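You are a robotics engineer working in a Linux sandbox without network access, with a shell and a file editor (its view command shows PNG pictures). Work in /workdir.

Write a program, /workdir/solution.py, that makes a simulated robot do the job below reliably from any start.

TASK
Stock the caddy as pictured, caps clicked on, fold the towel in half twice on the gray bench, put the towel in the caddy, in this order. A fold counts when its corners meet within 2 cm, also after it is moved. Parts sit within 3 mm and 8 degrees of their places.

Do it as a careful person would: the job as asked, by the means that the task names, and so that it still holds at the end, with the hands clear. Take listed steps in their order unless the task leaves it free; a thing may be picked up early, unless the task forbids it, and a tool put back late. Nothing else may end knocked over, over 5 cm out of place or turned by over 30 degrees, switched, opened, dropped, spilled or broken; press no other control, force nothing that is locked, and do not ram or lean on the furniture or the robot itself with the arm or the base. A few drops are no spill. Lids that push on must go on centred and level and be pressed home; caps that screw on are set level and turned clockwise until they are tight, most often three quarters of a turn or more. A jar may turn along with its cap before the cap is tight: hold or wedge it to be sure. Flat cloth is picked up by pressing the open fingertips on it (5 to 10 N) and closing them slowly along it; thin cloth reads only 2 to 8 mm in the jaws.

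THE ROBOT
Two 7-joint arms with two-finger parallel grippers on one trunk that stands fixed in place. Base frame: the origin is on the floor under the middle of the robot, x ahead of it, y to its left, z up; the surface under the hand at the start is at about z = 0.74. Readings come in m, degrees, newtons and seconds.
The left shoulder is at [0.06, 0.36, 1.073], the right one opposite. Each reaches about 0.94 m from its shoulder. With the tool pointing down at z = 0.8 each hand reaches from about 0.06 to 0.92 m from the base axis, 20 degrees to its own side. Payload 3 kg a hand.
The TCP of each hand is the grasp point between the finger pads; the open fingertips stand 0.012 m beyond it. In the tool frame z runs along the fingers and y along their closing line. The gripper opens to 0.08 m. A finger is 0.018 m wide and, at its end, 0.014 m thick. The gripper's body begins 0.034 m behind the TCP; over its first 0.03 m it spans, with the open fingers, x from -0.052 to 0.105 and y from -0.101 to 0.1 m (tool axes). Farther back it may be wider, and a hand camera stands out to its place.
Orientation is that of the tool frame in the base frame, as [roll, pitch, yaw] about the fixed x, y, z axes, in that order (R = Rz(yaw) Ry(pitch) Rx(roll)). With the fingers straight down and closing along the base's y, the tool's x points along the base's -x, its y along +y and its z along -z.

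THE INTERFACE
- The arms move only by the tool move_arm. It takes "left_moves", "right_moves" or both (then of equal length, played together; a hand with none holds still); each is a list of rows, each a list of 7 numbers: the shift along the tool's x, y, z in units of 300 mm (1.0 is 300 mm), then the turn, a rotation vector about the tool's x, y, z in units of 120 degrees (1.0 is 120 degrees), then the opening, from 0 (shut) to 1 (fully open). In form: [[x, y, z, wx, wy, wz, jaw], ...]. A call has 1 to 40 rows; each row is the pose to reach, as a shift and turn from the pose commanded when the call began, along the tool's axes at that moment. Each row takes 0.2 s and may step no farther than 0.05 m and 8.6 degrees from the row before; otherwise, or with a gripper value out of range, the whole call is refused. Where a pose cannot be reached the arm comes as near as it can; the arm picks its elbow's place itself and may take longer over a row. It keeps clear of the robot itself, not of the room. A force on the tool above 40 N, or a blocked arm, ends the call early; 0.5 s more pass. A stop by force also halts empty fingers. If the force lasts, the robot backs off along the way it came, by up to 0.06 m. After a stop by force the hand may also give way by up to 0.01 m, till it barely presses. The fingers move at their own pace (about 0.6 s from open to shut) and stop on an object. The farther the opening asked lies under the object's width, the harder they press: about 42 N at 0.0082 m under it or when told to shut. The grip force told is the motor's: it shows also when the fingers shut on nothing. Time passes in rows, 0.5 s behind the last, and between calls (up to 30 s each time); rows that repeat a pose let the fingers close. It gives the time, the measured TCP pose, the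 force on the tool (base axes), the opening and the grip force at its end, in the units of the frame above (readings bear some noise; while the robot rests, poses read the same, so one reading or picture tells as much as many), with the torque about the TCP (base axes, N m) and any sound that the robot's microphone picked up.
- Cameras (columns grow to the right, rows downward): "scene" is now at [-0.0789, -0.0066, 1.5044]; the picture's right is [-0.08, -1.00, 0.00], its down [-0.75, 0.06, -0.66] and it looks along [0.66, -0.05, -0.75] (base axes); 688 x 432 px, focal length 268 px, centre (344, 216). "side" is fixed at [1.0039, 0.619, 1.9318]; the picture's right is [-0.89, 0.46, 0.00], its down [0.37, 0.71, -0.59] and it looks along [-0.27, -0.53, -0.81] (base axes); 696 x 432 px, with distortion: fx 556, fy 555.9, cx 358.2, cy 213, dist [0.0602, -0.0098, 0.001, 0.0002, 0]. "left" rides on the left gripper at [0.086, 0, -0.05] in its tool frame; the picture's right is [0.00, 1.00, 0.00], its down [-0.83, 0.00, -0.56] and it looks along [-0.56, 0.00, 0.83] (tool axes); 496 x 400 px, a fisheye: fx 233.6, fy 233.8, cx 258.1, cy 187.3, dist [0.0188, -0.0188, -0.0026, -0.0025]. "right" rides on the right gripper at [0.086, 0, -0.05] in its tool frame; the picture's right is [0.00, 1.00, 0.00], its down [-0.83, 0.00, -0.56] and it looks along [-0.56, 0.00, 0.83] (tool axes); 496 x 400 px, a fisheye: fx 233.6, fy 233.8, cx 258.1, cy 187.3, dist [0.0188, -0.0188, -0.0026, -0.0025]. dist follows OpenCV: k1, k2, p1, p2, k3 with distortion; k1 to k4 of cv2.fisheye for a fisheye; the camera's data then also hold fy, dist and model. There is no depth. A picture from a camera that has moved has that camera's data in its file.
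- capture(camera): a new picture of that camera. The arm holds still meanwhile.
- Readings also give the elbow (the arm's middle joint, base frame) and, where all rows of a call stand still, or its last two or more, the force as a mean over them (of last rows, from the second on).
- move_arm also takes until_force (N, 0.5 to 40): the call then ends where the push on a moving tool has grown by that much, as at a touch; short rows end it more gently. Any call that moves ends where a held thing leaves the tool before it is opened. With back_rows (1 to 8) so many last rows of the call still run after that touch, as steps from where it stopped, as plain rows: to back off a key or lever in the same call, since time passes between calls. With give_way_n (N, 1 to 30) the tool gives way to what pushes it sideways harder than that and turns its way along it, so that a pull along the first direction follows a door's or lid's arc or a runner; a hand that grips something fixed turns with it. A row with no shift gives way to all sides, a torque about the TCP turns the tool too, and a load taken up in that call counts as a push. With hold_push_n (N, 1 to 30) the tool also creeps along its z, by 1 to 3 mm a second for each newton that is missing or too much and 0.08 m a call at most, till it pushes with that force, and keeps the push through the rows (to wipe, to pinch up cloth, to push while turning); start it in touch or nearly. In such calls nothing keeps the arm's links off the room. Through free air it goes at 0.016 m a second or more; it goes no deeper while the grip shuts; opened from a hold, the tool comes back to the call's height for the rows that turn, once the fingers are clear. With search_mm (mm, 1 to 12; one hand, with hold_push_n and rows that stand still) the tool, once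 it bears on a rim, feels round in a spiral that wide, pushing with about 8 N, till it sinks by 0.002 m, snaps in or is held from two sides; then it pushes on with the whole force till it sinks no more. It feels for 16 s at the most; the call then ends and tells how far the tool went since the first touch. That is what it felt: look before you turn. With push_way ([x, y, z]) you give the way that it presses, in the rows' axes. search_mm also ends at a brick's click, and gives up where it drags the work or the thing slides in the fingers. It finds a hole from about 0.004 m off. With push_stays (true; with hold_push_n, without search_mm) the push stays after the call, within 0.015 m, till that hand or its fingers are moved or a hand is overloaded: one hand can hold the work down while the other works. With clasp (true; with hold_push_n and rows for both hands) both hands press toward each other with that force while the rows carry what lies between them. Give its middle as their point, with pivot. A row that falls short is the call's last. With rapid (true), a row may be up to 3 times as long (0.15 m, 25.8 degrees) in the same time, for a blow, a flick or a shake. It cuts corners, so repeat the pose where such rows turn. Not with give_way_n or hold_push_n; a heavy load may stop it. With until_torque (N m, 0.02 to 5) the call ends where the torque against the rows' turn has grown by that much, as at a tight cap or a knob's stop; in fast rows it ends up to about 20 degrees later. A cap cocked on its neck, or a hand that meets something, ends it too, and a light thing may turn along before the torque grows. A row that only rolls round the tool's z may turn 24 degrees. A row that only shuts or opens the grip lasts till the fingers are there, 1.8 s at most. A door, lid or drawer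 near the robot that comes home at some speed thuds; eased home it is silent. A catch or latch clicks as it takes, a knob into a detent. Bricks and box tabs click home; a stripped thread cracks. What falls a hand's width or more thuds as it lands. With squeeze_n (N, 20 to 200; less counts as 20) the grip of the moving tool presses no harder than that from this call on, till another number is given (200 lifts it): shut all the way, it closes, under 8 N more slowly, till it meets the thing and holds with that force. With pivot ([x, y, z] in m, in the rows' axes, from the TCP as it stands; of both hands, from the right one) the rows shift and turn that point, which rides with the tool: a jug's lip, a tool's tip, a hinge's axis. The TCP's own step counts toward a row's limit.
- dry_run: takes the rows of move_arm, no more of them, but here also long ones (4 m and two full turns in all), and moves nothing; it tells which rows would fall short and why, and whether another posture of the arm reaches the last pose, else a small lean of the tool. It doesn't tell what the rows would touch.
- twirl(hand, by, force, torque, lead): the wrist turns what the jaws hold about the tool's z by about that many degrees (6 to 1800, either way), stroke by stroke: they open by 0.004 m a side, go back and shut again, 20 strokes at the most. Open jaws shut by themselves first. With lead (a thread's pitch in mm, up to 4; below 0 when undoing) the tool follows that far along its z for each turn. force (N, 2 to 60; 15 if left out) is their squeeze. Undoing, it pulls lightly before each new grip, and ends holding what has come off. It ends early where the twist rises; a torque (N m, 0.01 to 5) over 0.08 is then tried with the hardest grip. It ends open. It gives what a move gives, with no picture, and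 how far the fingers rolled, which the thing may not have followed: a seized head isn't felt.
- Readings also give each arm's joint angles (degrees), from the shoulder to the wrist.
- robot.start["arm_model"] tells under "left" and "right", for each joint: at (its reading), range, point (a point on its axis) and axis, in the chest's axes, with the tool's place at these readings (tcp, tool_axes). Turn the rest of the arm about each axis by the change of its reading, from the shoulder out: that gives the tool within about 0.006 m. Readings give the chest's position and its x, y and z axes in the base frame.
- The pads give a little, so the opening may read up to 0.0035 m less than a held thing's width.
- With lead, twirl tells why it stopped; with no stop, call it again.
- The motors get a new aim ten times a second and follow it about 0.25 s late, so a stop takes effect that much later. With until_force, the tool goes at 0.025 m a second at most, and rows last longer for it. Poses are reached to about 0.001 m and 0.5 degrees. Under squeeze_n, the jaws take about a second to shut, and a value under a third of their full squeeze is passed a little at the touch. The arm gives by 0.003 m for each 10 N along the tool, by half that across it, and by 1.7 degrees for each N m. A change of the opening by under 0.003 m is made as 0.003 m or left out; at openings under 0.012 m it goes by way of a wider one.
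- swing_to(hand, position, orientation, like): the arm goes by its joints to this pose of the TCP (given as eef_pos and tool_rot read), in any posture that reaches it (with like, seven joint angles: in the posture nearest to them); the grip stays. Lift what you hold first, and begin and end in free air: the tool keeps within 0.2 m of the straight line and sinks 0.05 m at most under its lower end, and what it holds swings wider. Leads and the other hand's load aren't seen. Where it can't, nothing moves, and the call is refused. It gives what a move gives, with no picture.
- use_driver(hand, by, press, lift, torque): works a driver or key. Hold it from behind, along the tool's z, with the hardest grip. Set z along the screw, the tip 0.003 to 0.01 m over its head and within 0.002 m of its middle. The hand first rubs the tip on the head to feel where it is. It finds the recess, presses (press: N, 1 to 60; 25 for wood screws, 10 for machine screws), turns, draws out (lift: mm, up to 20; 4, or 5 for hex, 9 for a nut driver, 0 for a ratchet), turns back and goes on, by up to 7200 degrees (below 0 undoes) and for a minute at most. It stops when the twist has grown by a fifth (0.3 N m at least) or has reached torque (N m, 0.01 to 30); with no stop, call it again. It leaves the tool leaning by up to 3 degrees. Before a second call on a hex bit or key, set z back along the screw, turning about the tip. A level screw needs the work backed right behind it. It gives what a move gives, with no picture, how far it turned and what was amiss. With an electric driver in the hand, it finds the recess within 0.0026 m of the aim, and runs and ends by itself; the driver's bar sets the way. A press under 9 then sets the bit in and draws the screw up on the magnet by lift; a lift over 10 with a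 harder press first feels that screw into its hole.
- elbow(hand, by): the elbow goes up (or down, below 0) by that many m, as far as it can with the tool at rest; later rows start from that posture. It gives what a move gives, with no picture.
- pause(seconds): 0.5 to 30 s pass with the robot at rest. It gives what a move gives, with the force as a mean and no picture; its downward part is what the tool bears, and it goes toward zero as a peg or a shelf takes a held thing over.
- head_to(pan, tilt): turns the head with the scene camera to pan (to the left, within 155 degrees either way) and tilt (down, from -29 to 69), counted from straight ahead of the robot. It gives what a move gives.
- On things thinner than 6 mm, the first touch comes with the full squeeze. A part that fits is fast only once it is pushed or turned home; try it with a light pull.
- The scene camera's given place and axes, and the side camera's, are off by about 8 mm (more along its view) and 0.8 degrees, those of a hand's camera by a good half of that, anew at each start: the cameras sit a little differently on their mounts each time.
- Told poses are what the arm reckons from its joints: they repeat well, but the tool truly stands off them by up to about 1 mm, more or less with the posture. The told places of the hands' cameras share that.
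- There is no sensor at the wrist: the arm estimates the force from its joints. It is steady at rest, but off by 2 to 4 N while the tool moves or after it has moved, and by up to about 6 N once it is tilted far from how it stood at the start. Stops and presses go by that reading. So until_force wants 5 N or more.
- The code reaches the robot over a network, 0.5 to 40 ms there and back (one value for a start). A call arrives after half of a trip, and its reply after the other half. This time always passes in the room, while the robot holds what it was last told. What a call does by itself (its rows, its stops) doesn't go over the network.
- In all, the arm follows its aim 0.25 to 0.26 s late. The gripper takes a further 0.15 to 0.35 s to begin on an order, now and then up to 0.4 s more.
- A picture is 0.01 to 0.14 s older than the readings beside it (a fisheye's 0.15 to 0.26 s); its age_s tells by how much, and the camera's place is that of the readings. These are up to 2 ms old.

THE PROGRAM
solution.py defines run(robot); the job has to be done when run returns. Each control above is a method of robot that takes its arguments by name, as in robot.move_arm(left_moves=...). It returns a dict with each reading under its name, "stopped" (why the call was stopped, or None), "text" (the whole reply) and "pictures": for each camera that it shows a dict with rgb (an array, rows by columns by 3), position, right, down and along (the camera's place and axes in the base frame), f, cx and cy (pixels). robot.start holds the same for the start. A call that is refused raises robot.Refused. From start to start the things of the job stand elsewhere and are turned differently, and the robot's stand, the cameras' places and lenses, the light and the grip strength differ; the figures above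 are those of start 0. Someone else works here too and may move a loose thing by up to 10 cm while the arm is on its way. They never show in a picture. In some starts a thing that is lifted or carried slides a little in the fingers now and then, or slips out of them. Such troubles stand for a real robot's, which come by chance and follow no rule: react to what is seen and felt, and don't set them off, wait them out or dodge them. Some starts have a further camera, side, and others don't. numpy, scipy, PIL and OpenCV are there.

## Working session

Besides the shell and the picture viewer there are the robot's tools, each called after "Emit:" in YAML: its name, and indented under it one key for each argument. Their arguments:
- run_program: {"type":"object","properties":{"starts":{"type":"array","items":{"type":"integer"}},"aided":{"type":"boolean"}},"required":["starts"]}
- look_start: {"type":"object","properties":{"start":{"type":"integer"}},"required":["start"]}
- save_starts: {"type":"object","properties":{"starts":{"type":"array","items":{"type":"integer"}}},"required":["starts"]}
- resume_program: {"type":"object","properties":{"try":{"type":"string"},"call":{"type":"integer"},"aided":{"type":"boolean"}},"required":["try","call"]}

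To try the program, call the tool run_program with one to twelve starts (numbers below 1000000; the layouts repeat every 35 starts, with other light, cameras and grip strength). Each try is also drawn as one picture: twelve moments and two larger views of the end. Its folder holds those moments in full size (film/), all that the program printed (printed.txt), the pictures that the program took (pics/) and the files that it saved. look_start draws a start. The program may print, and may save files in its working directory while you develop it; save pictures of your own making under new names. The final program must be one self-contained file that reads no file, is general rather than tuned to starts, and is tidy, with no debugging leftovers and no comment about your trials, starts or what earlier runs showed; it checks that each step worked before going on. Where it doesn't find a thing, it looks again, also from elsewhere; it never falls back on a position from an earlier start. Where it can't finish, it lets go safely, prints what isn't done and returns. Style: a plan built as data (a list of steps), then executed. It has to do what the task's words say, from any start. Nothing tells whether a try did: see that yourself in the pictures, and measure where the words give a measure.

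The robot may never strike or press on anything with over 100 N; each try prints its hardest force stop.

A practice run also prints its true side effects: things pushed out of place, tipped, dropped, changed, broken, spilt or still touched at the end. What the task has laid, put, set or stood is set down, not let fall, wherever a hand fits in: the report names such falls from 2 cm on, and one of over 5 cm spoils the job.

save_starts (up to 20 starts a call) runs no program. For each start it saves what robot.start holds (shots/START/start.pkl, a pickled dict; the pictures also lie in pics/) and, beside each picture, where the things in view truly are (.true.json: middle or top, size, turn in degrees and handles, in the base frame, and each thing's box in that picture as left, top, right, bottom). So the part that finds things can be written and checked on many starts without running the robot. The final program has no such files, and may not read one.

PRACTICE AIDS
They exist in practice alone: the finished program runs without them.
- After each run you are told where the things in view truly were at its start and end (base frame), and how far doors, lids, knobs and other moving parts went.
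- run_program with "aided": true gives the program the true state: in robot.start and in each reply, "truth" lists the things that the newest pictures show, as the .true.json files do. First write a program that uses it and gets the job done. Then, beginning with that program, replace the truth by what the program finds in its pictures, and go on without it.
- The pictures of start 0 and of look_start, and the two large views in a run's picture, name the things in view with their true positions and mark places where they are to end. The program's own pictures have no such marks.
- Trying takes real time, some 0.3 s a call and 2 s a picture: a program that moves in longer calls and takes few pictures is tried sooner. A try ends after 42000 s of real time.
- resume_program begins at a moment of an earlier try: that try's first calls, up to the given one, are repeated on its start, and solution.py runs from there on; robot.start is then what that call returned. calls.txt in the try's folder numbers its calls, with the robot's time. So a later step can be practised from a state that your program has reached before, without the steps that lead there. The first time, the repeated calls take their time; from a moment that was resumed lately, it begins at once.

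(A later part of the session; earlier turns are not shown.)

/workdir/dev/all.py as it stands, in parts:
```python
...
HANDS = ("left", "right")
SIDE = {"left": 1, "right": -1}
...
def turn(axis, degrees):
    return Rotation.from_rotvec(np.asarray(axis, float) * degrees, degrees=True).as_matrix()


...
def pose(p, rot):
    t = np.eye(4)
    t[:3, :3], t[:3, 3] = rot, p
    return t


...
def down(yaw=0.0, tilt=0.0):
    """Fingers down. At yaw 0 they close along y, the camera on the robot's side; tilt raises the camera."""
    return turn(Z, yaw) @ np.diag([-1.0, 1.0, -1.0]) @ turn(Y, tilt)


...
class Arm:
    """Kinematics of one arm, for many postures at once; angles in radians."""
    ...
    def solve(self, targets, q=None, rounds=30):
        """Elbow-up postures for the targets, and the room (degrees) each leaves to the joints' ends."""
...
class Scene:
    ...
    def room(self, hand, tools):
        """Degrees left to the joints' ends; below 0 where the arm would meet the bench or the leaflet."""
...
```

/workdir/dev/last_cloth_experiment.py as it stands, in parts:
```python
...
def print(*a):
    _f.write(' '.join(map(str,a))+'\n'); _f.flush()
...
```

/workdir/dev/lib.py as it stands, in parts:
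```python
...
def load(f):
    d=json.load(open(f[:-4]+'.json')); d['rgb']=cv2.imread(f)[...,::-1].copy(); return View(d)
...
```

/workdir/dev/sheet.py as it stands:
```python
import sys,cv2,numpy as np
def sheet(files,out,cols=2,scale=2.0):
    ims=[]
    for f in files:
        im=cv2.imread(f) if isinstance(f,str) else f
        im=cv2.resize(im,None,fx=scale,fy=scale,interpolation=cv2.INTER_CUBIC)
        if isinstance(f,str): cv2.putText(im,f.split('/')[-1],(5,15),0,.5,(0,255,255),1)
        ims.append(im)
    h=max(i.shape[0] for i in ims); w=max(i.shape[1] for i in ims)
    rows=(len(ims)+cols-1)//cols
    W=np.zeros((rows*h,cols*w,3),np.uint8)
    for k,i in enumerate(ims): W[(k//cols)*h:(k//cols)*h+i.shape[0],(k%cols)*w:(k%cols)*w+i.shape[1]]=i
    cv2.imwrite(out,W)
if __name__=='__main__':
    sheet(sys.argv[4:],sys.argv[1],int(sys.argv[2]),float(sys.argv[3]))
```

```bash
cd /workdir; cat src/e_scene.py
```

```text
# ---------------------------------------------------------------- what stands on the bench, and how to take it

@dataclasses.dataclass(eq=False)
class Thing:
    """place is in the base frame; seat, in the caddy's, is set once it is stocked; doubt is that of its turn, in degrees."""
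    name: str
    kind: Kind
    colour: str
    place: np.ndarray = None
    seat: np.ndarray = None
    doubt: float = 0.0

    def cloud(self):
        return apply(self.place, self.kind.shape.cloud)

    def covers(self, points):
        return np.all(abs(apply(inverse(self.place), points)[..., :2]) < self.kind.shape.cloud.max(0)[:2], -1)


@dataclasses.dataclass
class Carry:
    """A hand comes to reach, holds the thing at grasp (both in the thing's frame) and sets it down at goal."""
    thing: Thing
    hand: str
    grasp: np.ndarray
    reach: np.ndarray
    width: float
    opening: float
    goal: np.ndarray


def hand_parts(inner, opening):
    """Boxes that bound the hand, endless toward the wrist: x from, x to, |y| from, |y| to, z of the front."""
    a, b = inner / 2, opening / 2
    return np.array([(-0.009, 0.009, a, b + 0.0145, 0.012), (-0.0105, 0.0105, a, b + 0.021, -0.008),
                     (-0.0105, 0.0105, a, b + 0.027, -0.018), (-0.032, 0.032, 0, 0.102, -0.034),
                     (0, 0.106, 0, 0.018, -0.034), (-0.052, 0.05, 0, 0.05, -0.052)], np.float32)


def corners_of(parts, tools):
    local = np.array([(x, s * y, z) for *xs, y0, y1, z in parts for x in xs for y in (y0, y1) for s in (-1, 1)])
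    return local @ tools[..., :3, :3].swapaxes(-1, -2) + tools[..., None, :3, 3]


def gap_to(parts, tools, points):
    """For each tool pose, the least distance from the hand's parts to the points."""
    local = (points.astype(np.float32) - tools[:, None, :3, 3].astype(np.float32)) @ tools[:, :3, :3].astype(np.float32)
    x, y, z = local[..., 0], abs(local[..., 1]), local[..., 2]
    squares = [(x - np.clip(x, x0, x1)) ** 2 + (y - np.clip(y, y0, y1)) ** 2 + np.maximum(z - front, 0) ** 2
               for x0, x1, y0, y1, front in parts]
    return np.sqrt(np.min(squares, (0, 2), initial=1.0))


def backed(tool, by):
    return shifted(tool, -by * tool[:3, 2])


def grasps_of(kind, widths, spots, rolls=(0,)):
    """Grips across the thing's axis: the tool in its frame as it holds and as it takes, width, spin, pitch and cost.

    widths gives the width at each spin about the axis; each spot is (height, set back, set aside, cost)."""
    grasps = []
    for pitch, (height, back, aside, cost) in itertools.product(range(-180, 180, 5), spots):
        for spin, width in widths.items():
            tool = pose(height * Z, down(spin, pitch)) @ pose((aside, 0, -back), UPRIGHT)
            if gap_to(hand_parts(0, 0)[3:], tool[None], kind.shape.cloud[::3])[0] > 0.0025:
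                grasps += [(tool, tool @ spun(X, roll), width, spin, pitch, cost + (roll != 0)) for roll in rolls]
    return [np.array(column) for column in zip(*grasps)]


ROUND = range(0, 360, 15)
GRASPS = {
    BOTTLE: grasps_of(BOTTLE, dict.fromkeys(ROUND, 0.036), [(0.004, 0, 0, 0), (0.0125, 0, 0, 0.1), (0.0165, 0, 0, 0.4)] + [
        (height, back, 0, 1 + 60 * back) for height in (0.01, -0.004, -0.018, -0.03) for back in (0.002, 0.006, 0.0095)]),
    BLOCK: grasps_of(BLOCK, {0: 0.0246, 90: 0.0396, 180: 0.0246, 270: 0.0396},
                     [(0.012, 0.002, 0, 0), (0.012, 0.007, 0, 0.1), (0.02, 0.003, 0, 0.3), (0.02, 0.007, 0, 0.5)] +
                     [(height, 0.01, 0, 1) for height in (-0.018, 0, 0.018)], (0, -10, 10)),
    CAP: grasps_of(CAP, dict.fromkeys(ROUND, 0.026), [(0, back, 0, 30 * back) for back in (0.002, 0.0045, 0.007)] + [
        (0, back, aside, 1 + 50 * back) for back in (0.005, 0.009, 0.0125) for aside in (-0.005, 0, 0.005)], (0, -10, 10))}
GAZE = np.array([-0.44, 0.0, 0.9])


class Scene:
    """The things as last seen, and the room that they leave to a hand."""

    def __init__(self, arms):
        self.arms = arms
        self.towel, self.caddy = Thing("towel", TOWEL, "orange"), Thing("caddy", CADDY, "white")
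        self.board, self.tub = Thing("board", BOARD, "wood"), Thing("tub", TUB, "blue")
        self.goods = [Thing("polish bottle", BOTTLE, "yellow"), Thing("cleaner bottle", BOTTLE, "green"),
                      Thing("first cap", CAP, "black"), Thing("second cap", CAP, "black"),
                      Thing("red block", BLOCK, "red"), Thing("blue block", BLOCK, "blue")]
        self.middle = None

    def named(self, name):
        return next(thing for thing in self.goods if thing.name == name)

    def nearer_hand(self, point):
        """The right hand wherever it has room to look round a point, else the left."""
        return "right" if norm((point - self.arms["right"].base)[:2]) < 0.66 else "left"

    def move_caddy(self, place):
        self.caddy.place = place
        for thing in self.goods:
            if thing.seat is not None:
                thing.place = place @ thing.seat

    def ground(self, points):
        """The height of what a thing would rest on under each point."""
        height = np.full(np.shape(points)[:-1], BENCH)
        for thing in (self.towel, self.board, self.tub, self.caddy):
            if thing.place is not None:
                height = np.where(thing.covers(points), thing.cloud()[:, 2].max(), height)
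        if self.caddy.place is not None:
            in_bay = np.all(abs(apply(inverse(self.caddy.place), points) - BAY)[..., :2] < BAY_SIZE / 2, -1)
            height = np.where(in_bay, self.caddy.place[2, 3] + BAY[2], height)
        return height

    def settled(self, kind, place):
        """The place, set flat on its ground where it nearly is so; a round thing that does not stand gets a level y."""
        rot, tilt, snap = place[:3, :3], tilt_of(place), 18 if kind is BOTTLE else 12
        if kind is not BLOCK and snap < tilt < 180 - snap:
            rot = turn(Z, bearing(rot[:, 2])) @ turn(Y, tilt)
        axis = np.argmax(abs(rot[2]))
        up = rot[:, axis] * np.sign(rot[2, axis])
        if up[2] > np.cos(np.radians(snap if kind is CAP or tilt < snap else 5)):
            rot = Rotation.from_rotvec(np.cross(up, Z) / np.sinc(np.arccos(min(up[2], 1)) / np.pi)).as_matrix() @ rot
            height = self.ground(place[:3, 3]) + kind.lift(rot)
            if abs(height - place[2, 3]) < 0.004:
                return pose(at_height(place[:3, 3], height), rot)
        return pose(place[:3, 3], rot)

    def obstacles(self, but=()):
        clouds = [t.cloud() for t in (*self.goods, self.tub) if t.place is not None and t not in but]
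        clouds += [apply(t.place, t.kind.shape.middles) for t in (self.board, self.caddy) if t.place is not None]
        return np.vstack(clouds + [np.zeros((1, 3))])

    def leaflet_gap(self, points):
        """How far the points keep from the wedge of room behind the towel where the leaflet stands."""
        x, y, z = np.moveaxis(points - self.middle, -1, 0)
        return np.max([0.225 + 0.35 * z - x, abs(y) - 0.35, z - 0.28], 0)

    def room(self, hand, tools):
        """Degrees left to the joints' ends; below 0 where the arm would meet the bench or the leaflet."""
        arm = self.arms[hand]
        q, room = arm.solve(tools)
        wrist = arm.forward(q)[3][:, 4]
        gaps = [wrist[:, 2] - BENCH - 0.1, self.leaflet_gap(wrist) - 0.1,
                self.leaflet_gap(tools[:, :3, 3] - 0.2 * tools[:, :3, 2]) - 0.06,
                self.leaflet_gap(corners_of(hand_parts(0, OPEN), tools)).min(1)]
        return np.where(np.min(gaps, 0) > 0, room, np.minimum(room, -1)), q

    def cost_of(self, hand, tools, width, but):
        """What speaks against each pose of a hand with its fingers just open around a thing, and its free room."""
        parts = hand_parts(width, width + 0.008)
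        corners = corners_of(parts, tools)
        fine = np.flatnonzero((corners[..., 2] - self.ground(corners)).min(1) > 0.002)
        cost, gap = np.full(len(tools), np.inf), np.zeros(len(tools))
        if len(fine):
            room, q = self.room(hand, tools[fine])
            for by in -0.1 * tools[fine, :3, 2], 0.08 * Z:
                away = tools[fine]
                away[:, :3, 3] += by
                room = np.minimum(room, self.arms[hand].solve(away, q, 8)[1] + 3)
            points = self.obstacles(but)
            points = points[spatial.cKDTree(tools[fine, :3, 3]).query(points)[0] < 0.17]
            gap[fine] = gap_to(parts, tools[fine], points)
            roll = abs(np.degrees(q[:, 6] - (self.arms[hand].low[6] + self.arms[hand].high[6]) / 2))
            lean = 180 - tilt_of(tools[fine])
            cost[fine] = np.where((room > 5) & (gap[fine] > 0.002) & (lean < 76), (lean / 40) ** 2 + lean / 100 + roll / 400
                                  + 2 * ramp(room, 15, 5) + 2 * ramp(gap[fine], 0.012, 0.002) ** 2, np.inf)
        return cost, gap

    def plan(self, thing, hands, goals, pitches=180, awkward=False):
        """The best way to carry the thing to one of the places that goals(spin) lists; None if there is none."""
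        grasps, reaches, widths, spins, pitch, extra = GRASPS[thing.kind]
        places = [thing.place] + [thing.place @ spun(X, 180)] * (thing.kind is BLOCK)
        picks = []
        for hand, place, width in itertools.product(hands, places, np.unique(widths)):
            tools = place @ reaches
            each = np.flatnonzero((widths == width) & (abs(pitch) <= pitches) & ((extra >= 1) == awkward)
                                  & (tilt_of(tools) > (145 if awkward else 120)) & (abs(tools[:, 2, 1]) < 0.3))
            cost, gap = self.cost_of(hand, tools[each], width, [thing])
            cost += extra[each] + 3 * abs(tools[each, 2, 1])
            picks += [(c, hand, place, k, g) for c, k, g in zip(cost, each, gap) if np.isfinite(c)]
        best, least, known = None, np.inf, {}
        for cost, hand, place, k, gap in sorted(picks, key=lambda pick: pick[0]):
            if cost >= least:
                break
            options = np.array(goals(spins[k]))
            tools = options @ grasps[k]
            key = hand, widths[k], np.round(tools[0] + 1e-6, 4).tobytes()
            if key not in known:
                known[key] = self.cost_of(hand, tools, widths[k], [thing])[0]
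            total = cost + known[key] + abs(wrap(tilt_of(options), 90)) / 8
            if total.min() < least:
                least, best = total.min(), (place, Carry(
                    thing, hand, grasps[k], reaches[k], widths[k], widths[k] + np.clip(gap + 0.005, 0.008, 0.022),
                    options[total.argmin()]))
        if best is None:
            return None
        thing.place = best[0]
        return best[1]

    def headroom(self, path, held=None):
        """The height at which a hand, with what it holds, clears everything along the path."""
        path = np.array([blend(a, b, s) for a, b in zip(path, path[1:]) for s in np.linspace(0, 1, 5)])
        points = self.obstacles([held.thing] if held else [])
        lean = np.sin(np.radians(tilt_of(path))).max()
        near = spatial.cKDTree(path[:, :2, 3]).query(points[:, :2])[0] < 0.14 + 0.15 * lean
        lowest = corners_of(hand_parts(0, OPEN), path)[..., 2].min(1)
        if held:
            lowest = np.minimum(lowest, [apply(t, held.thing.kind.shape.cloud)[:, 2].min() for t in path @ inverse(held.grasp)])
        return points[near, 2].max(initial=BENCH + 0.02) + 0.02 + (path[:, 2, 3] - lowest).max()

    def free_spots(self, thing, ready):
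        """Level spots with room about them: a few on hard ground, and one on the towel, which creeps under a load.

        A thing that is ready for its seat needs little room, but the right hand has to reach it."""
        spots = self.middle + np.mgrid[-0.12:0.15:0.02, -0.12:0.51:0.02, 0:1].reshape(3, -1).T
        heights = self.ground(spots[:, None] + np.insert(circle(0.064, 12), 2, 0, 1))
        spots[:, 2] = heights[:, 0]
        others = self.obstacles([thing])
        free = spatial.cKDTree(others[others[:, 2] > BOARD_TOP + 0.002, :2]).query(spots[:, :2])[0]
        stretch = {hand: abs(norm((spots - arm.base)[:, :2]) - 0.56) for hand, arm in self.arms.items()}
        near, far = np.sort(list(stretch.values()), 0)
        even, soft = np.ptp(heights, 1) == 0, self.towel.covers(spots)
        costs = np.where(even, 3 * np.maximum(0.13 - free, 0) + np.maximum(far if ready else near, 0.08), np.inf)
        fit = (free > 0.065) & (stretch["right"] < 0.2) if ready else (free > 0.115) & (near < 0.13)
        hard = []
        for i in np.argsort(costs):
            if even[i] and fit[i] and not soft[i] and all(norm(spots[i] - spot) > 0.07 for spot in hard):
                hard.append(spots[i])
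        return hard[:3], [spots[np.argmin(costs + 10 * ~soft + far)]]

    def stage(self, thing, spots, leans):
        """Places on the spots with the thing leaning so about the fingers' closing line."""
        def goals(spin):
            rots = [turn(Y, lean) @ turn(Z, -spin) for lean in leans]
            return [pose(spot + Z * thing.kind.lift(rot), turned_rot)
                    for spot in spots for rot in rots for turned_rot in turned(rot, 0, 360, 20)]
        return goals

    def viewpoint(self, hand, target, yaw, tilt, distance):
        """The pose in reach that comes nearest to showing the target from that side and distance."""
        changes = np.array(list(itertools.product(range(-180, 180, 20), (0, 15, -12), (0, 0.05, 0.1, 0.2))))
        inward = level(self.arms[hand].base - target)
        rots = [down(yaw + turn_by, tilt + tilt_by) for turn_by, tilt_by, _ in changes]
        tools = np.array([pose(target - rot @ (GAZE * distance + CAMERA) + inward * back, rot)
                          for rot, back in zip(rots, changes[:, 2])])
        tools[:, 2, 3] = np.maximum(tools[:, 2, 3], 0.875)
        room = self.room(hand, tools)[0]
        return tools[np.argmin(abs(changes) @ (1 / 30, 1 / 15, 15) + 2 * ramp(room, 15, 3) + np.maximum(3 - room, 0) * 10)]
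```

```bash
cd /workdir; cat src/f_stock.py
```

```text
# ---------------------------------------------------------------- looking around

# Where each hand looks, from the towel's middle: (ahead, to the left), yaw, tilt, distance.
GOODS_TOUR = [((-0.04, 0.31), 0, 10, 0.29), ((-0.04, 0.31), -90, 10, 0.29), ((-0.04, 0.29), -175, 15, 0.29),
              ((-0.06, 0.12), -170, 0, 0.23), ((0.0, 0.1), -85, 20, 0.24), ((-0.08, 0.14), 0, 0, 0.23)]
CADDY_TOUR = [((-0.04, -0.03), 0, 10, 0.29), ((-0.02, -0.03), 90, 10, 0.29), ((0.0, -0.05), 175, 15, 0.29),
              ((-0.08, -0.25), 170, 0, 0.23), ((0.0, -0.25), 85, 20, 0.24), ((-0.08, -0.25), 0, 0, 0.23)]
FLAT = (0.006, 0.006, 0.0002, 0.2, 0.2, 6)
SURE = 5


class Lookout:
    """Finds things with the cameras and takes the hands about above them."""

    def __init__(self, robot):
        self.body = Body(robot)
        self.scene = Scene(self.body.arms)
        self.held = None

    def go(self, goals, jaw=None):
        paths = [[self.body.tcp(hand), *self.body.route(hand, goal, 0)] for hand, goal in goals.items()]
        self.body.travel(goals, max(self.scene.headroom(path, self.held) for path in paths), jaw)

    def parking(self, hand):
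        return pose((0.38, 0.5 * SIDE[hand], 1.05), down(-60 * SIDE[hand]))

    def make_way(self, hand):
        """Parks the other hand."""
        other = HANDS[hand == "left"]
        if not self.body.is_at(other, self.parking(other)):
            self.go({other: self.parking(other)}, OPEN)

    def tour(self, tours):
        """The hands' views from each of their stations."""
        views = {hand: [] for hand in tours}
        for stations in zip(*tours.values()):
            self.go({hand: self.scene.viewpoint(hand, self.scene.middle + (*offset, 0), *how)
                     for hand, (offset, *how) in zip(tours, stations)}, OPEN)
            for hand in tours:
                views[hand].append(self.body.look(hand))
        return views

    def look_at(self, hand, target, yaw, tilt=0, distance=0.2):
        self.make_way(hand)
        self.go({hand: self.scene.viewpoint(hand, target, yaw, tilt, distance)}, None if self.held else OPEN)
        return self.body.look(hand)

    def find_towel(self):
        """Finds the towel, about which the work lies, with the head's camera."""
        robot = self.body.robot
        for pan, tilt in (None, None), (0, 45), (-25, 45), (25, 45), (0, 60):
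            if pan is not None:
                self.body.travel({hand: self.parking(hand) for hand in HANDS}, 1.0)
                robot.head_to(pan=pan, tilt=tilt)
            view = View(robot.capture(camera="scene")["pictures"]["scene"])
            grid = np.mgrid[0.1:1.1:0.01, -0.8:0.8:0.01, BENCH:1].transpose(1, 2, 3, 0)[:, :, 0]
            orange = view.sample("orange", grid)
            votes = 2 * ndimage.uniform_filter(orange, 32) - ndimage.uniform_filter(orange, 42)
            if votes.max() > 0.9:
                self.scene.middle = grid.reshape(-1, 3)[votes.argmax()]
                self.scene.towel.place = pose(self.scene.middle + 0.001 * Z, UPRIGHT)
                return
        raise Trouble("the towel is not in sight")

    def survey(self):
        """Sights the hand cameras in and finds everything."""
        views = self.tour({"left": GOODS_TOUR, "right": CADDY_TOUR})
        for hand in HANDS:
            if not self.body.mount[hand].any():
                self.body.mount[hand] = calibrate(views[hand])
                views[hand] = [view.corrected(self.body.mount[hand]) for view in views[hand]]
        scene = self.scene
        self.find_flat(scene.towel, views["left"][3:] + views["right"][:3], scene.middle, 0.12)
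        self.find_flat(scene.board, views["left"][:3], scene.middle + 0.32 * Y, 0.14)
        self.find_flat(scene.tub, views["left"][:3], scene.middle + (0.15, 0.48, 0), 0.18)
        if not self.find_flat(scene.caddy, views["right"][3:], scene.middle - 0.33 * Y, 0.12):
            self.find_caddy()
        scene.move_caddy(scene.caddy.place)
        loose = [thing for thing in scene.goods if thing.seat is None]
        for thing in loose:
            thing.place = None
        self.find_loose(loose, views["left"], (-0.23, 0.0), (0.27, 0.62))
        self.find_loose([thing for thing in loose if thing.place is None], views["right"], (-0.23, -0.55), (0.27, 0.1))
        for thing in loose:
            if thing.kind is BOTTLE and thing.place is not None and tilt_of(thing.place) < 5:
                thing.doubt = 180

    def find_flat(self, thing, views, near, span):
        place, share = hunt(thing.kind, thing.colour, views, near, span)
        if share > thing.kind.sure:
            thing.place = place
        return share > thing.kind.sure

    def find_caddy(self):
        near = self.scene.middle - 0.33 * Y if self.scene.caddy.place is None else self.scene.caddy.place[:3, 3]
        views = []
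        for yaw in 90, 0, 160:
            views.append(self.unhidden(self.look_at("right", near - 0.05 * X, yaw, 10, 0.28)))
            if self.find_flat(self.scene.caddy, views, near, 0.14):
                return self.scene.move_caddy(self.scene.caddy.place)
        raise Trouble("the caddy is not in sight")

    def unhidden(self, view, but=None):
        """The view without what is held and what stands in the caddy."""
        if self.held:
            view = view.without(apply(view.tool @ inverse(self.held.grasp), self.held.thing.kind.shape.cloud))
        for thing in self.scene.goods:
            if thing.seat is not None and thing is not but:
                view = view.without(thing.cloud())
        return view

    def find_loose(self, things, views, low, high):
        """Looks for the things between two corners, counted from the towel's middle."""
        scene, fits = self.scene, {}
        for thing in things:
            kind, colour = thing.kind, thing.colour
            if colour not in fits:
                spots = blobs(colour, views, scene.middle[:2] + low, scene.middle[:2] + high, 0.03 if kind is CAP else 0.05)
                fits[colour] = [hunt(kind, colour, views, spot, 0.032 if kind is BOTTLE else 0.016) for spot in spots]
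            taken = [t.place[:3, 3] for t in scene.goods if t.place is not None and t is not thing]
            free = [(place, share) for place, share in fits[colour]
                    if share > kind.sure and all(norm((place[:3, 3] - p)[:2]) > 0.015 for p in taken)]
            if free:
                self.note(thing, max(free, key=lambda fit: fit[1])[0], views)

    def note(self, thing, place, views):
        """Takes down a loose thing's place, with the way that a cap opens or a label faces."""
        place = refine(thing.kind.shape, thing.colour, views, self.scene.settled(thing.kind, place), FLAT, reaches=(3, 2))[0]
        thing.place, thing.doubt = self.scene.settled(thing.kind, place), 0
        if thing.kind is CAP:
            place, evidence = hollow_end_down(thing.place, views)
            thing.place, thing.doubt = self.scene.settled(CAP, place), 180 * (evidence < 0.6)
        if thing.kind is BOTTLE and tilt_of(thing.place) < 5:
            thing.place, thing.doubt = label_forward(thing.place, thing.colour, views)

    def look_around(self, thing, hand):
        """Finds a thing anew near where it was, from two sides, or three while its label or hollow is unseen."""
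        near, views = thing.place[:3, 3], []
        corner = (near - self.scene.middle)[:2]
        facing = bearing(-self.body.tcp(hand)[:3, 0])
        yaws = bearing(near - self.body.arms[hand].base) + np.array([-55, 55, -150 * SIDE[hand]])
        for yaw in sorted(yaws[:2], key=lambda yaw: abs(wrap(yaw - facing))) + [yaws[2]]:
            views.append(self.unhidden(self.look_at(hand, near, yaw, -15 if thing.kind is BOTTLE else -5, 0.2)))
            if len(views) > 1:
                thing.place = None
                self.find_loose([thing], views, corner - 0.13, corner + 0.13)
                if thing.place is not None and thing.doubt <= SURE:
                    return
        if thing.place is None:
            raise Trouble(f"the {thing.name} is not where it was")
        thing.doubt *= thing.doubt > 2 * SURE


# ---------------------------------------------------------------- stocking the caddy

CAP_ON_NECK = 0.0405
SQUEEZE = {BOTTLE: 30, BLOCK: 30, CAP: 200}
STILL = (0.001, 0.001, 0.0002, 0.2, 0.2, 0.5)


class Stocker(Lookout):
    """Brings the goods to their seats, by way of a free spot where one grip will not do."""

    def seat_of(self, thing, bottle):
        """Where the thing belongs, in the base frame."""
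        if bottle:
            return pose(bottle.place[:3, 3] + CAP_ON_NECK * Z, UPRIGHT)
        spot = (*POCKETS[thing.colour], BAY[2] + thing.kind.lift(UPRIGHT))
        return self.scene.caddy.place @ pose(spot, turn(Z, 180 if thing.kind is BOTTLE else 90))

    def stock(self, name, on=None):
        thing, bottle = self.scene.named(name), on and self.scene.named(on)
        for _ in range(8):
            if thing.place is None:
                raise Trouble(f"the {name} is not in sight")
            if thing.seat is not None:
                return self.press_cap(thing) if bottle else self.check_seat(thing)
            if thing.doubt > SURE:
                self.look_around(thing, self.scene.nearer_hand(thing.place[:3, 3]))
            carry, last = self.next_carry(thing, self.seat_of(thing, bottle))
            if self.pick(carry):
                self.insert(carry, bottle) if last else self.set_down(carry)
        raise Trouble(f"the {name} cannot be brought to its seat")

    def next_carry(self, thing, seat):
        """The next move toward the seat, and whether it ends there."""
        scene = self.scene
        turns = {BOTTLE: [0], BLOCK: [0, 180], CAP: ROUND}[thing.kind]
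        others = [t for t in scene.goods if t is not thing and t.seat is None and t.place is not None]
        others = [t for t in others if norm(t.place[:3, 3] - thing.place[:3, 3]) < 0.13]
        others.sort(key=lambda t: norm(t.place[:3, 3] - thing.place[:3, 3]))
        for mover, awkward in [(thing, False), (thing, True)] + [(t, a) for a in (False, True) for t in others]:
            if mover is thing and thing.doubt <= SURE and not awkward:
                carry = scene.plan(thing, ["right"], lambda spin: [seat @ spun(Z, a - spin * (len(turns) > 2)) for a in turns], 15)
                if carry:
                    return carry, True
            slack = (0, -7, 7, -14, 14) if mover.kind is CAP else (0,)
            for leans in (0,), (90, -90), (180,):
                for spots in filter(len, scene.free_spots(mover, ready=mover is thing and leans == (0,))):
                    goals = scene.stage(mover, spots, [lean + off for lean in leans for off in slack])
                    carry = scene.plan(mover, HANDS, goals, awkward=awkward)
                    if carry:
                        return carry, False
        raise Trouble(f"no grip is free on the {thing.name}")

    def pick(self, carry):
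        """Takes the thing, unless a last look shows it elsewhere than planned."""
        body, thing, hand = self.body, carry.thing, carry.hand
        self.make_way(hand)
        self.go({hand: backed(thing.place @ carry.reach, 0.1)}, carry.opening)
        place, share = refine(thing.kind.shape, thing.colour, [body.look(hand)], thing.place, FLAT)
        if share < 0.7 * thing.kind.sure or norm(place[:3, 3] - thing.place[:3, 3]) > 0.005:
            self.look_around(thing, hand)
            return False
        tool = place @ carry.reach
        body.move({hand: backed(tool, 0.065)})
        if body.move({hand: tool}, until_force=9) or norm(body.tcp(hand)[:3, 3] - tool[:3, 3]) > 0.003:
            body.move({hand: backed(tool, 0.1)})
            raise Trouble(f"something is in the way to the {thing.name}")
        body.move({hand: tool}, jaw=0, rows=3, squeeze_n=SQUEEZE[thing.kind])
        self.held = carry
        self.check_grip()
        body.shift([hand], 0.02 * Z, step=0.01)
        self.check_grip()
        return True

    def check_grip(self):
        if abs(self.body.width(self.held.hand) + 0.001 - self.held.width) > 0.004:
            raise Trouble(f"the {self.held.thing.name} is not in the grip")

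    def bring(self, aim):
        """Carries the held thing to the pose that aim() gives for its grip; returns the view from there."""
        for _ in range(4):
            try:
                self.go({self.held.hand: aim()})
                return self.look_at_grip()
            except Trouble:
                self.look_at_grip()
        raise Trouble(f"the {self.held.thing.name} cannot be carried there")

    def look_at_grip(self):
        """A view that tells whether the held thing has slid in the fingers."""
        carry, thing = self.held, self.held.thing
        view = self.body.look(carry.hand)
        self.check_grip()
        guess = view.tool @ inverse(carry.grasp)
        place, share = in_fingers(thing.kind.shape, view, guess)
        slid = (place[:3, 3] - guess[:3, 3]) @ view.tool[:3, :3]
        if share > 0.45 and (abs(slid[0]) > 0.004 or angle_between(place, guess) > 6):
            guess = place
        elif share > 0.45 and abs(slid[2]) > 0.002:
            guess = shifted(guess, slid[2] * view.tool[:3, 2])
        if thing.kind is BOTTLE and tilt_of(guess) < 20:
            place, doubt = label_forward(guess, thing.colour, [view])
            if doubt < 4 and angle_between(place, guess) < 30:
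                guess = place
        carry.grasp = inverse(guess) @ view.tool
        return view

    def let_go(self):
        carry, hand = self.held, self.held.hand
        carry.thing.place = self.body.tcp(hand) @ inverse(carry.grasp)
        self.body.move({hand: self.body.tcp(hand)}, jaw=carry.width + 0.01)
        self.held = None
        self.body.shift([hand], 0.07 * Z, step=0.015)

    def set_down(self, carry):
        """Sets the held thing down at the carry's goal without pressing it, and finds it there."""
        body, hand, thing = self.body, carry.hand, carry.thing
        planned = carry.goal @ carry.grasp

        def aim(above):
            tool = planned
            if thing.kind is not CAP and tilt_of(carry.goal) < 10:
                lean = np.cross((tool @ inverse(carry.grasp))[:3, 2], Z) @ tool[:3, 1]
                tool = tool @ spun(Y, np.degrees(lean))
            lowest = min(apply(tool @ inverse(carry.grasp), thing.kind.shape.cloud)[:, 2].min(),
                         corners_of(hand_parts(0, carry.opening), tool)[:, 2].min())
            return shifted(tool, (self.scene.ground(carry.goal[:3, 3]) + above - lowest) * Z)

        self.bring(lambda: aim(0.03))
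        body.move({hand: aim(0.01)}, step=0.01)
        body.move({hand: aim(0.002)}, step=0.002, until_force=5)
        self.let_go()
        self.look_around(thing, hand)

    def aside(self):
        """A free spot for the held thing, in reach of the hand that holds it."""
        hard, soft = self.scene.free_spots(self.held.thing, ready=self.held.hand == "right")
        return next((spot for spot in hard if norm((spot - self.body.arms[self.held.hand].base)[:2]) < 0.76), soft[0])

    def insert(self, carry, bottle):
        """Sets the held thing into its pocket or onto its bottle."""
        body, scene, thing, hand = self.body, self.scene, carry.thing, carry.hand
        depth = 0.012 if bottle else POCKET_DEPTH
        turn_in_seat = inverse(self.seat_of(thing, bottle)) @ carry.goal

        def aim(above):
            return shifted(self.seat_of(thing, bottle) @ turn_in_seat @ carry.grasp, above * Z)

        view = self.bring(lambda: aim(0.04 if bottle else 0.1))
        place, share = refine(CADDY.shape, "white", [self.unhidden(view)], scene.caddy.place, FLAT)
        if share > CADDY.sure:
            scene.move_caddy(place)
        else:
            self.find_caddy()
            self.bring(lambda: aim(0.04 if bottle else 0.1))
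        for _ in range(2):
            if not np.isfinite(scene.cost_of(hand, aim(0)[None], carry.width, [thing, bottle])[0][0]):
                break
            body.move({hand: aim(depth + 0.015)})
            view = self.look_at_grip()
            if bottle:
                bottle.place = refine(BOTTLE.shape, bottle.colour, [self.unhidden(view, bottle)], bottle.place, STILL)[0]
            else:
                scene.move_caddy(refine(CADDY.shape, "white", [self.unhidden(view)], scene.caddy.place, STILL)[0])
            body.move({hand: aim(depth + 0.003)}, step=0.01)
            body.heard.clear()
            body.move({hand: aim(-0.003)}, step=0.002, until_force=6)
            downward = (-body.tcp(hand)[2, :3]).tolist()
            if body.tcp(hand)[2, 3] - aim(0)[2, 3] > 0.004:
                body.move({hand: body.tcp(hand)}, hold_push_n=8, search_mm=4, push_way=downward)
            self.check_grip()
            if body.tcp(hand)[2, 3] - aim(0)[2, 3] < 0.004:
                if bottle and not body.heard:
                    body.move({hand: body.tcp(hand)}, rows=8, hold_push_n=28, push_way=downward)
                self.let_go()
                thing.seat = inverse(scene.caddy.place) @ self.seat_of(thing, bottle)
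                return scene.move_caddy(scene.caddy.place)
            body.shift([hand], 0.015 * Z, step=0.005)
        raise Trouble(f"the {thing.name} does not go in")

    def check_seat(self, thing):
        view = self.unhidden(self.look_at("right", thing.place[:3, 3], 0, 20, 0.2), thing)
        place, share = refine(thing.kind.shape, thing.colour, [view], thing.place, FLAT)
        if share < 0.7 * thing.kind.sure or norm(place[:3, 3] - thing.place[:3, 3]) > 0.005:
            thing.seat = None
            raise Trouble(f"the {thing.name} is not in its seat")

    def press_cap(self, cap):
        """Presses the cap with both fingertips unless it has been heard to click."""
        body = self.body
        top = pose(cap.place[:3, 3] + 0.02 * Z, body.tcp("right")[:3, :3])
        for _ in range(2):
            if "snap" in body.heard:
                return
            self.go({"right": shifted(top, 0.015 * Z)}, 0.013)
            body.move({"right": shifted(top, -0.004 * Z)}, until_force=6)
            body.move({"right": body.tcp("right")}, rows=10, hold_push_n=30)
            body.shift(["right"], 0.04 * Z, step=0.01)
        if "snap" not in body.heard:
            cap.seat = None
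            raise Trouble(f"the {cap.name} does not click")

    def recover(self):
        """Lets go of what is held at a free spot, and looks at everything anew."""
        body = self.body
        if self.held and body.width(self.held.hand) > 0.008:
            hand = self.held.hand
            body.shift([hand], 0.03 * Z, step=0.01)
            above = pose(self.aside() + 0.13 * Z, body.tcp(hand)[:3, :3])
            body.move({hand: body.route(hand, above, 0.96)})
            body.shift([hand], -0.115 * Z, until_force=5)
            self.let_go()
        self.held = None
        for hand in HANDS:
            body.rise(hand, 0.93)
        self.survey()
```

```bash
cd /workdir; cat dev/spy.py dev/mk2.sh dev/stock.sh dev/brief.sh dev/lib.py dev/t_plan.py dev/t_plan2.py dev/t_capz.py; ls; ls runs* 2>/dev/null | tail -20
```

```text
# ---- dev harness
import pickle, time, traceback, os, builtins, sys
np.set_printoptions(precision=4,suppress=True,linewidth=200)
_f=open('log.txt','w')
def log(*a):
    _f.write(' '.join(map(str,a))+'\n'); _f.flush()
def mm(v): return np.round(np.array(v)*1000,1).tolist()
def start_no():
    try: return int(os.getcwd().split('start')[-1].split('_')[0])
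    except Exception: return -1
def _strip(r):
    r=dict(r)
    if r.get('pictures'): r['pictures']={k:{**{a:b for a,b in p.items() if a!='rgb'},'png':cv2.imencode('.png',np.asarray(p['rgb']))[1]} for k,p in r['pictures'].items()}
    return r
class Spy:
    def __init__(s,robot):
        s.r=robot; s.start=robot.start; s.Refused=robot.Refused; s.calls=[('start',{},_strip(robot.start))]; s.truth=robot.start.get('truth')
    def __getattr__(s,name):
        def f(**kw):
            try: r=getattr(s.r,name)(**kw)
            except s.Refused as e:
                s.calls.append((name,kw,str(e))); log('  #%d REFUSED'%(len(s.calls)-1),name,str(e)[:200]); raise
            s.calls.append((name,kw,_strip(r)))
            if r.get('truth'): s.truth=r['truth']
            ex=[l for l in r['text'].split('\n') if l and not l.startswith(('time','left_','right_','chest','head','truth')) and 'joints allow' not in l and not l.startswith('stops so far')] if name not in('capture',) else []
            if ex: log('  #%d t%.0f'%(len(s.calls)-1,r.get('time',0)),name,' | '.join(ex).replace('the commanded pose now lies on the row\'s line, as far along as the tool got','').replace('the force on the tool changed by as much as was asked','TOUCH').replace('; the commanded pose is now the measured one','')[:260])
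            return r
        return f
    def save(s): pickle.dump(s.calls,open('calls.pkl','wb'))
TRUE={'polish bottle':'polish bottle','cleaner bottle':'cleaner bottle','red block':'red buffing block','blue block':'blue buffing block','first cap':'black bottle cap','second cap':'black bottle cap','caddy':'caddy','board':'care goods board','tub':'towel tub','towel':'towel'}
SPY=[]
def truth_of(name,p):
    T=[t for t in (SPY[0].truth or []) if t['name']==TRUE[name] and 'centre' in t]
    return min(T,key=lambda t:norm(np.array(t['centre'])-p)) if T else None
def err(name,P):
    if P is None: return name+' None'
    t=truth_of(name,P[:3,3])
    if t is None: return name+' (no truth)'
    return '%s e%s t%.0f/%s'%(name,str(mm(P[:3,3]-t['centre'])).replace(' ',''),tilt_of(P),t.get('tilt'))+(' y%.0f'%wrap(bearing(P[:3,0])-t['yaw']+90) if 'bottle' in name and tilt_of(P)<20 else '')
_refine=refine; LAST=[]
def refine(shape,colour,views,guess,slack,*a,**k):
    P,q=_refine(shape,colour,views,guess,slack,*a,**k); LAST[:]=[P,q,guess]
    caller=sys._getframe(1).f_code.co_name
    if caller in('pick','insert','check_seat','press_cap'):
        name={'yellow':'polish bottle','green':'cleaner bottle','red':'red block','blue':'blue block','black':'first cap','white':'caddy'}[colour]
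        log('    #%d'%(len(SPY[0].calls)-1),caller,'q%.2f'%q,'d'+str(mm(P[:3,3]-guess[:3,3])).replace(' ',''),'%.1f°'%angle_between(P,guess),err(name,P))
    return P,q
def after(cls,name,fn):
    f=getattr(cls,name)
    def g(self,*a,**k):
        r=f(self,*a,**k); fn(self,r,*a,**k); return r
    setattr(cls,name,g)
def now(j): return '#%d t%.0f'%(len(SPY[0].calls)-1,j.body.reply['time'])
after(Lookout,'survey',lambda j,r:log(now(j),'SURVEY',' | '.join(err(t.name,t.place)+('±%d'%t.doubt if t.kind is BOTTLE else '') for t in j.scene.goods+[j.scene.caddy,j.scene.tub])))
after(Lookout,'look_around',lambda j,r,t,h:log(now(j),'  around',err(t.name,t.place),'±%d'%t.doubt))
after(Stocker,'next_carry',lambda j,r,t,s:log(now(j),'PLAN',r[0].thing.name,r[0].hand,'LAST' if r[1] else 'stage','lean %.0f>%.0f'%(180-tilt_of(r[0].thing.place@r[0].reach),180-tilt_of(r[0].goal@r[0].grasp)),'goal tilt %.0f'%tilt_of(r[0].goal),'open %.0f'%((r[0].opening-r[0].width)*1000),'at',mm(r[0].grasp[:3,3])))
after(Stocker,'let_go',lambda j,r:log(now(j),'  let go'))
_inf=in_fingers
def in_fingers(shape,view,guess):
    P,q=_inf(shape,view,guess); name=JOB[0].held.thing.name
    log('    #%d'%(len(SPY[0].calls)-1),'grip q%.2f'%q,'d'+str(mm((P[:3,3]-guess[:3,3])@view.tool[:3,:3])).replace(' ',''),'%.1f°'%angle_between(P,guess),'guess',err(name,guess).split(' ',2)[2],'w',view.opening)
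    return P,q
JOB=[]
after(Lookout,'__init__',lambda j,r,rb:JOB.append(j))
def attempt(j,f,*a):
    for k in range(4):
        try:
            if k: j.recover()
            return f(*a)
        except Trouble as e: log(now(j),'TROUBLE',e)
    raise Trouble('gave up')
GOODS=[('polish bottle',None),('cleaner bottle',None),('first cap','polish bottle'),('second cap','cleaner bottle'),('red block',None),('blue block',None)]
#!/bin/bash
# builds solution.py from src + dev harness + stdin (def trial(robot))
cd /workdir; cat src/*.py dev/spy.py > solution.py; cat >> solution.py
cat >> solution.py <<'F'
def run(robot):
    spy=Spy(robot); SPY.append(spy); t=time.process_time()
    try: trial(spy)
    except Exception: log(traceback.format_exc()[-900:])
    log('END calls',len(spy.calls),'cpu %.0f'%(time.process_time()-t)); spy.save()
F
python -c "import ast;ast.parse(open('/workdir/solution.py').read())"
/workdir/dev/mk2.sh <<'E'
def trial(r):
    j=Stocker(r); j.find_towel(); j.survey()
    for name,on in GOODS: attempt(j,j.stock,name,on)
    T=r.capture(camera='scene')['truth']+r.capture(camera='right')['truth']; c=[t for t in T if t['name']=='caddy' and 'centre' in t][0]
    log('DONE caddy',c['centre'],c['yaw'],'labels',{t['name'][0]:t['yaw'] for t in T if t['name'].endswith('bottle')})
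E
#!/bin/bash
# short logs: plans, troubles, big errors
for d in /workdir/runs/$1*; do echo "== $(basename $d)"; python3 - $d/log.txt <<'P'
import sys,re
out=[]
for l in open(sys.argv[1]):
    l=l.rstrip(); s=l.strip()
    if s.startswith(('File','^','~','Traceback')) or 'let go' in l or s.endswith('TOUCH;') and 'heard' not in l: continue
    m=re.search(r'e\[([-\d.]+),([-\d.]+),([-\d.]+)\] t(\d+)/(\d+)',l)
    if 'SURVEY' in l:
        bad=[p for p in l.split('SURVEY')[1].split('|') if 'None' in p or (m:=re.search(r'e\[([-\d.]+),([-\d.]+),([-\d.]+)\] t(\d+)/(\d+)',p)) and (max(abs(float(x)) for x in m.groups()[:3])>3 or 'cap' in p and abs(int(m[4])-int(m[5]))>10)]
        out.append('\n'+l.split(' SURVEY')[0]+' SURVEY '+'|'.join(bad)); continue
    if 'PLAN' in l:
        w=l.split(); out.append('['+w[0]+' '+w[3][:3]+' '+w[5][0]+(' LAST' if 'LAST' in l else ' '+w[8]+' →'+w[11])+']'); continue
    if m and ('pick' in l or 'grip' in l or 'insert' in l or 'around' in l or 'check_seat' in l):
        big=max(abs(float(x)) for x in m.groups()[:3])>2.2 or ('block' not in l and abs(int(m[4])-int(m[5]))>8) or float((re.search(r' q([\d.]+)',l) or [0,1])[1])<.4
        if not big: continue
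    if 'no truth' in l: continue
    if 'heard: snap' in l: out.append('SNAP'); continue
    out.append('\n  '+s[:190].replace('move_arm ','').replace('the right tool went since the first touch','search').replace(' | stopped in row 1 (right hand): it sank and bears again, or is held from two sides',' sank')+'\n')
print(re.sub(r'\n\s*\n','\n',' '.join(out)).strip())
P
done
import sys,json,glob,pickle,os,time
sys.path.insert(0,'/workdir/dev')
exec(compile(''.join(open(f).read() for f in sorted(glob.glob('/workdir/src/*.py'))),'/workdir/dev/all.py','exec'))
open('/workdir/dev/all.py','w').write(''.join(open(f).read() for f in sorted(glob.glob('/workdir/src/*.py'))))
from sheet import sheet
np.set_printoptions(precision=4,suppress=True,linewidth=200)
def mm(v): return np.round(np.array(v)*1000,1).tolist()
def load(f):
    d=json.load(open(f[:-4]+'.json')); d['rgb']=cv2.imread(f)[...,::-1].copy(); return View(d)
def top(v,c,u,z,half=(.2,.2),res=.001):
    "rectified: picture up = u"
    e=np.cross(u,Z); a=np.arange(half[0],-half[0],-res); b=np.arange(-half[1],half[1],res)
    P=at_height(c,z)+a[:,None,None]*u+b[None,:,None]*e
    return v.sample(P)[...,::-1].copy()
def runs(*tags): return [r for t in tags for r in sorted(glob.glob('/workdir/runs/%s*'%t),key=lambda r:int(r.split('start')[-1]))]
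def calls(run):
    C=pickle.load(open(run+'/calls.pkl','rb'))
    for n,kw,r in C:
        if isinstance(r,dict):
            for p in (r.get('pictures') or {}).values(): p['rgb']=cv2.imdecode(p['png'],1)
    return C
def views(run):
    "all hand views of a run (with .no, .truth) and the calls"
    C=calls(run); out=[]; last=C[0][2]
    for i,(n,kw,r) in enumerate(C):
        if not isinstance(r,dict): continue
        if 'left_eef_pos' in r: last=r
        if n=='capture' and kw['camera'] in HANDS:
            h=kw['camera']
            T=pose(last[h+'_eef_pos'],Rotation.from_euler('xyz',last[h+'_tool_rot'],degrees=True).as_matrix())
            v=View(r['pictures'][h],h,T,last[h+'_gripper_width']); v.no=i; v.truth=r.get('truth'); out.append(v)
    return out,C
def truths(C):
    seen={}
    for n,kw,r in C:
        if isinstance(r,dict):
            for t in r.get('truth') or []:
                if 'centre' in t: seen.setdefault((t['name'],tuple(np.round(t['centre'],2)) if 'cap' in t['name'] else 0),t)
    return list(seen.values())
def draw(v,fits,scale=2):
    im=cv2.resize((v.rgb[...,::-1]*255).astype(np.uint8),None,fx=scale,fy=scale,interpolation=cv2.INTER_CUBIC)
    for shape,T in fits:
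        p,d,o=shape.rim(T,v.eye)
        for a,b in zip(v.project(p-d/2),v.project(p+d/2)): cv2.line(im,tuple((((a+.5)*scale-.5)*8).astype(int).tolist()),tuple((((b+.5)*scale-.5)*8).astype(int).tolist()),(255,0,255),1,cv2.LINE_AA,3)
    return im
NAMES={'polish bottle':(BOTTLE,'yellow'),'cleaner bottle':(BOTTLE,'green'),'red buffing block':(BLOCK,'red'),'blue buffing block':(BLOCK,'blue'),'black bottle cap':(CAP,'black')}
def loose_cases():
    cases=pickle.load(open('/workdir/dev/loose.pkl','rb'))
    for c in cases:
        V=[]
        for d in c['V']: v=View.__new__(View); v.__dict__.update(d); v.rgb=v.rgb.astype(np.float32); V.append(v)
        c['V']=V
    return cases
exec(open('/workdir/dev/lib.py').read())
def layout(s):
    seen={}; d=pickle.load(open(f'/workdir/shots/{s}/start.pkl','rb'))
    for f in sorted(glob.glob(f'/workdir/shots/{s}/pics/*.true.json')):
        for t in json.load(open(f))['things']:
            if 'centre' in t: seen[(t['name'],tuple(t['centre']))]=t
    T=list(seen.values()); S=Scene({h:Arm(d,h) for h in HANDS}); one=lambda n:[t for t in T if t['name']==n]
    t=one('towel')[0]; S.towel.place=pose(t['centre'],UPRIGHT); S.middle=at_height(t['centre'],BENCH)
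    S.caddy.place=pose(one('caddy')[0]['centre'],UPRIGHT)
    t=one('care goods board')[0]; S.board.place=pose(t['centre'],turn(Z,t['yaw']+90))
    for t in one('towel tub'): S.tub.place=pose(t['centre'],turn(Z,t['yaw']+90))
    L=one('polish bottle')+one('cleaner bottle')+one('black bottle cap')+one('red buffing block')+one('blue buffing block')
    for g,t in zip(S.goods,L):
        c=np.array(t['centre']); rot=turn(Z,t['yaw']-90*(g.kind is BOTTLE))
        if g.kind is CAP: rot=turn(Z,t['yaw']-90)@turn(Y,t['tilt'])
        elif t['tilt']>45 and g.kind is BOTTLE:
            a=t['yaw']-90; a+=180*(heading(a)@(c-S.board.place[:3,3])<0); rot=turn(Z,a)@turn(Y,90)
        elif t['tilt']>45: rot=turn(Z,t['yaw'])@(turn(X,90) if c[2]<.757 else turn(Y,90))
        g.place=pose(c,rot)
    return S
t0=__import__('time').time()
exec(open('/workdir/dev/t_plan.py').read()); print('load',time.time()-t0)
for s in map(int,sys.argv[1:]):
    S=layout(s); out=[]; t0=time.time()
    for g in S.goods:
        o=g.name[:3]+':'
        for it in range(5):
            if g.kind is CAP:
                b=S.goods[S.goods.index(g)-2]; seat=shifted(b.place,Z*.0375); goals=lambda spin:[seat@spun(Z,a-spin) for a in range(0,360,15)]
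            else:
                seat=S.caddy.place@pose((*POCKETS[g.colour],BAY[2]+g.kind.lift(UPRIGHT)),turn(Z,180 if g.kind is BOTTLE else 90)); goals=lambda spin:[seat]+[seat@spun(Z,180)]*(g.kind is BLOCK)
            opts=[('D',['right'],goals,25),('U',HANDS,S.stage(g,(0,7,-7,14,-14) if g.kind is CAP else (0,)),180),('L',HANDS,S.stage(g,(90,-90,104,-104) if g.kind is CAP else (90,-90)),180),('V',HANDS,S.stage(g,(180,)),180)]
            for aw,(n,H,G,p) in itertools.product((False,True),opts):
                c=S.plan(g,H,G,p,aw); o+='!'*(aw and c is not None)
                if c: break
            if not c: o+='FAIL'; break
            o+='%s%s(%.0f>%.0f,%.0f)'%(n,c.hand[0],180-tilt_of(g.place@c.grasp),180-tilt_of(c.goal@c.grasp),(c.opening-c.width)*1000)
            g.place=c.goal
            if n=='D': break
            if g.kind is CAP: a=tilt_of(g.place); g.place=pose(g.place[:3,3],turn(Z,bearing(g.place[:3,2]))@turn(Y,90*round(a/90))); g.place[2,3]=.742+g.kind.lift(g.place[:3,:3])
        out.append(o)
    print(s,*out,'%.0fs'%(time.time()-t0),flush=True)
exec(open('/workdir/dev/lib.py').read())
ims=[]
cs=[c for c in loose_cases() if 'cap' in c['t']['name']]
cs=[c for c in cs if c['t']['tilt']>45][::2][:9]+[c for c in cs if c['t']['tilt']<45][::2][:3]
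for c in cs:
  for v in c['V'][:2]:
    p=v.project(c['t']['centre']).astype(int); s=np.s_[p[1]-28:p[1]+28,p[0]-28:p[0]+28]
    im=np.hstack([v.rgb[s][...,::-1],np.dstack([v.map('black')[s]]*3)]); im=cv2.resize((im*255).astype(np.uint8),None,fx=3,fy=3); cv2.putText(im,c['run'],(2,12),0,.45,(0,255,0)); ims.append(im)
sheet(ims,'dev/a.png',4,1)
dev
log.txt
pics
runs
shots
solution.py
src
start0
043_start13
043_start17
043_start2
043_start39
043_start4
044_start2
044_start20
044_start4
045_start4
046_start2
046_start20
046_start5
046_start6
046_start7
047_start0
047_start22
047_start25
047_start31
047_start7
047_start9
```

```bash
cd /workdir; cat > dev/t_ho.py <<'E'
exec(open('/workdir/dev/lib.py').read())
d=pickle.load(open('/workdir/shots/0/start.pkl','rb')); A={h:Arm(d,h) for h in HANDS}
print(np.degrees(A['left'].low),np.degrees(A['left'].high)); print(np.degrees(A['right'].low),np.degrees(A['right'].high))
for x in (.35,.42,.5):
  for z in (.95,1.05):
    out=[]
    for roll in (-45,45):
      for h in HANDS:
        R=turn(Y,roll*SIDE[h])@down(-90*SIDE[h],90)
        T=pose((x,0,z),R); q,room=A[h].solve(T[None]); 
        out.append('%s%d:%.0f %s'%(h[0],roll,room[0],np.degrees(q[0]).round().astype(int).tolist()))
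    print(x,z,*out)
print(down(-90,90))
E
python dev/t_ho.py
```

```text
[-164.  -99. -164.    6. -164.  -33. -209.] [164.  99. 164. 174. 164. 179. 119.]
[-164.  -99. -164.    6. -164.  -33. -209.] [164.  99. 164. 174. 164. 179. 119.]
0.35 0.95 l-45:47 [66, 46, 0, 87, -33, 132, 21] r-45:47 [66, 46, 0, 87, -33, 132, -69] l45:47 [66, 46, 0, 87, -33, 132, -69] r45:47 [66, 46, 0, 87, -33, 132, 21]
0.35 1.05 l-45:40 [67, 37, 0, 88, -37, 139, 15] r-45:40 [67, 37, 0, 88, -37, 139, -75] l45:40 [67, 37, 0, 88, -37, 139, -75] r45:40 [67, 37, 0, 88, -37, 139, 15]
0.42 0.95 l-45:46 [61, 52, 0, 78, -41, 133, 14] r-45:46 [61, 52, 0, 78, -41, 133, -76] l45:46 [61, 52, 0, 78, -41, 133, -76] r45:46 [61, 52, 0, 78, -41, 133, 14]
0.42 1.05 l-45:40 [62, 42, 0, 79, -46, 139, 7] r-45:40 [62, 42, 0, 79, -46, 139, -83] l45:40 [62, 42, 0, 79, -46, 139, -83] r45:40 [62, 42, 0, 79, -46, 139, 7]
0.5 0.95 l-45:32 [56, 61, 0, 62, -51, 134, 4] r-45:32 [56, 61, 0, 62, -51, 134, -86] l45:32 [56, 61, 0, 62, -51, 134, -86] r45:32 [56, 61, 0, 62, -51, 134, 4]
0.5 1.05 l-45:35 [57, 52, 0, 65, -56, 138, -3] r-45:35 [57, 52, 0, 65, -56, 138, -93] l45:35 [57, 52, 0, 65, -56, 138, -93] r45:35 [57, 52, 0, 65, -56, 138, -3]
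[[-0.  1. -0.]
 [ 0.  0.  1.]
 [ 1.  0. -0.]]
```

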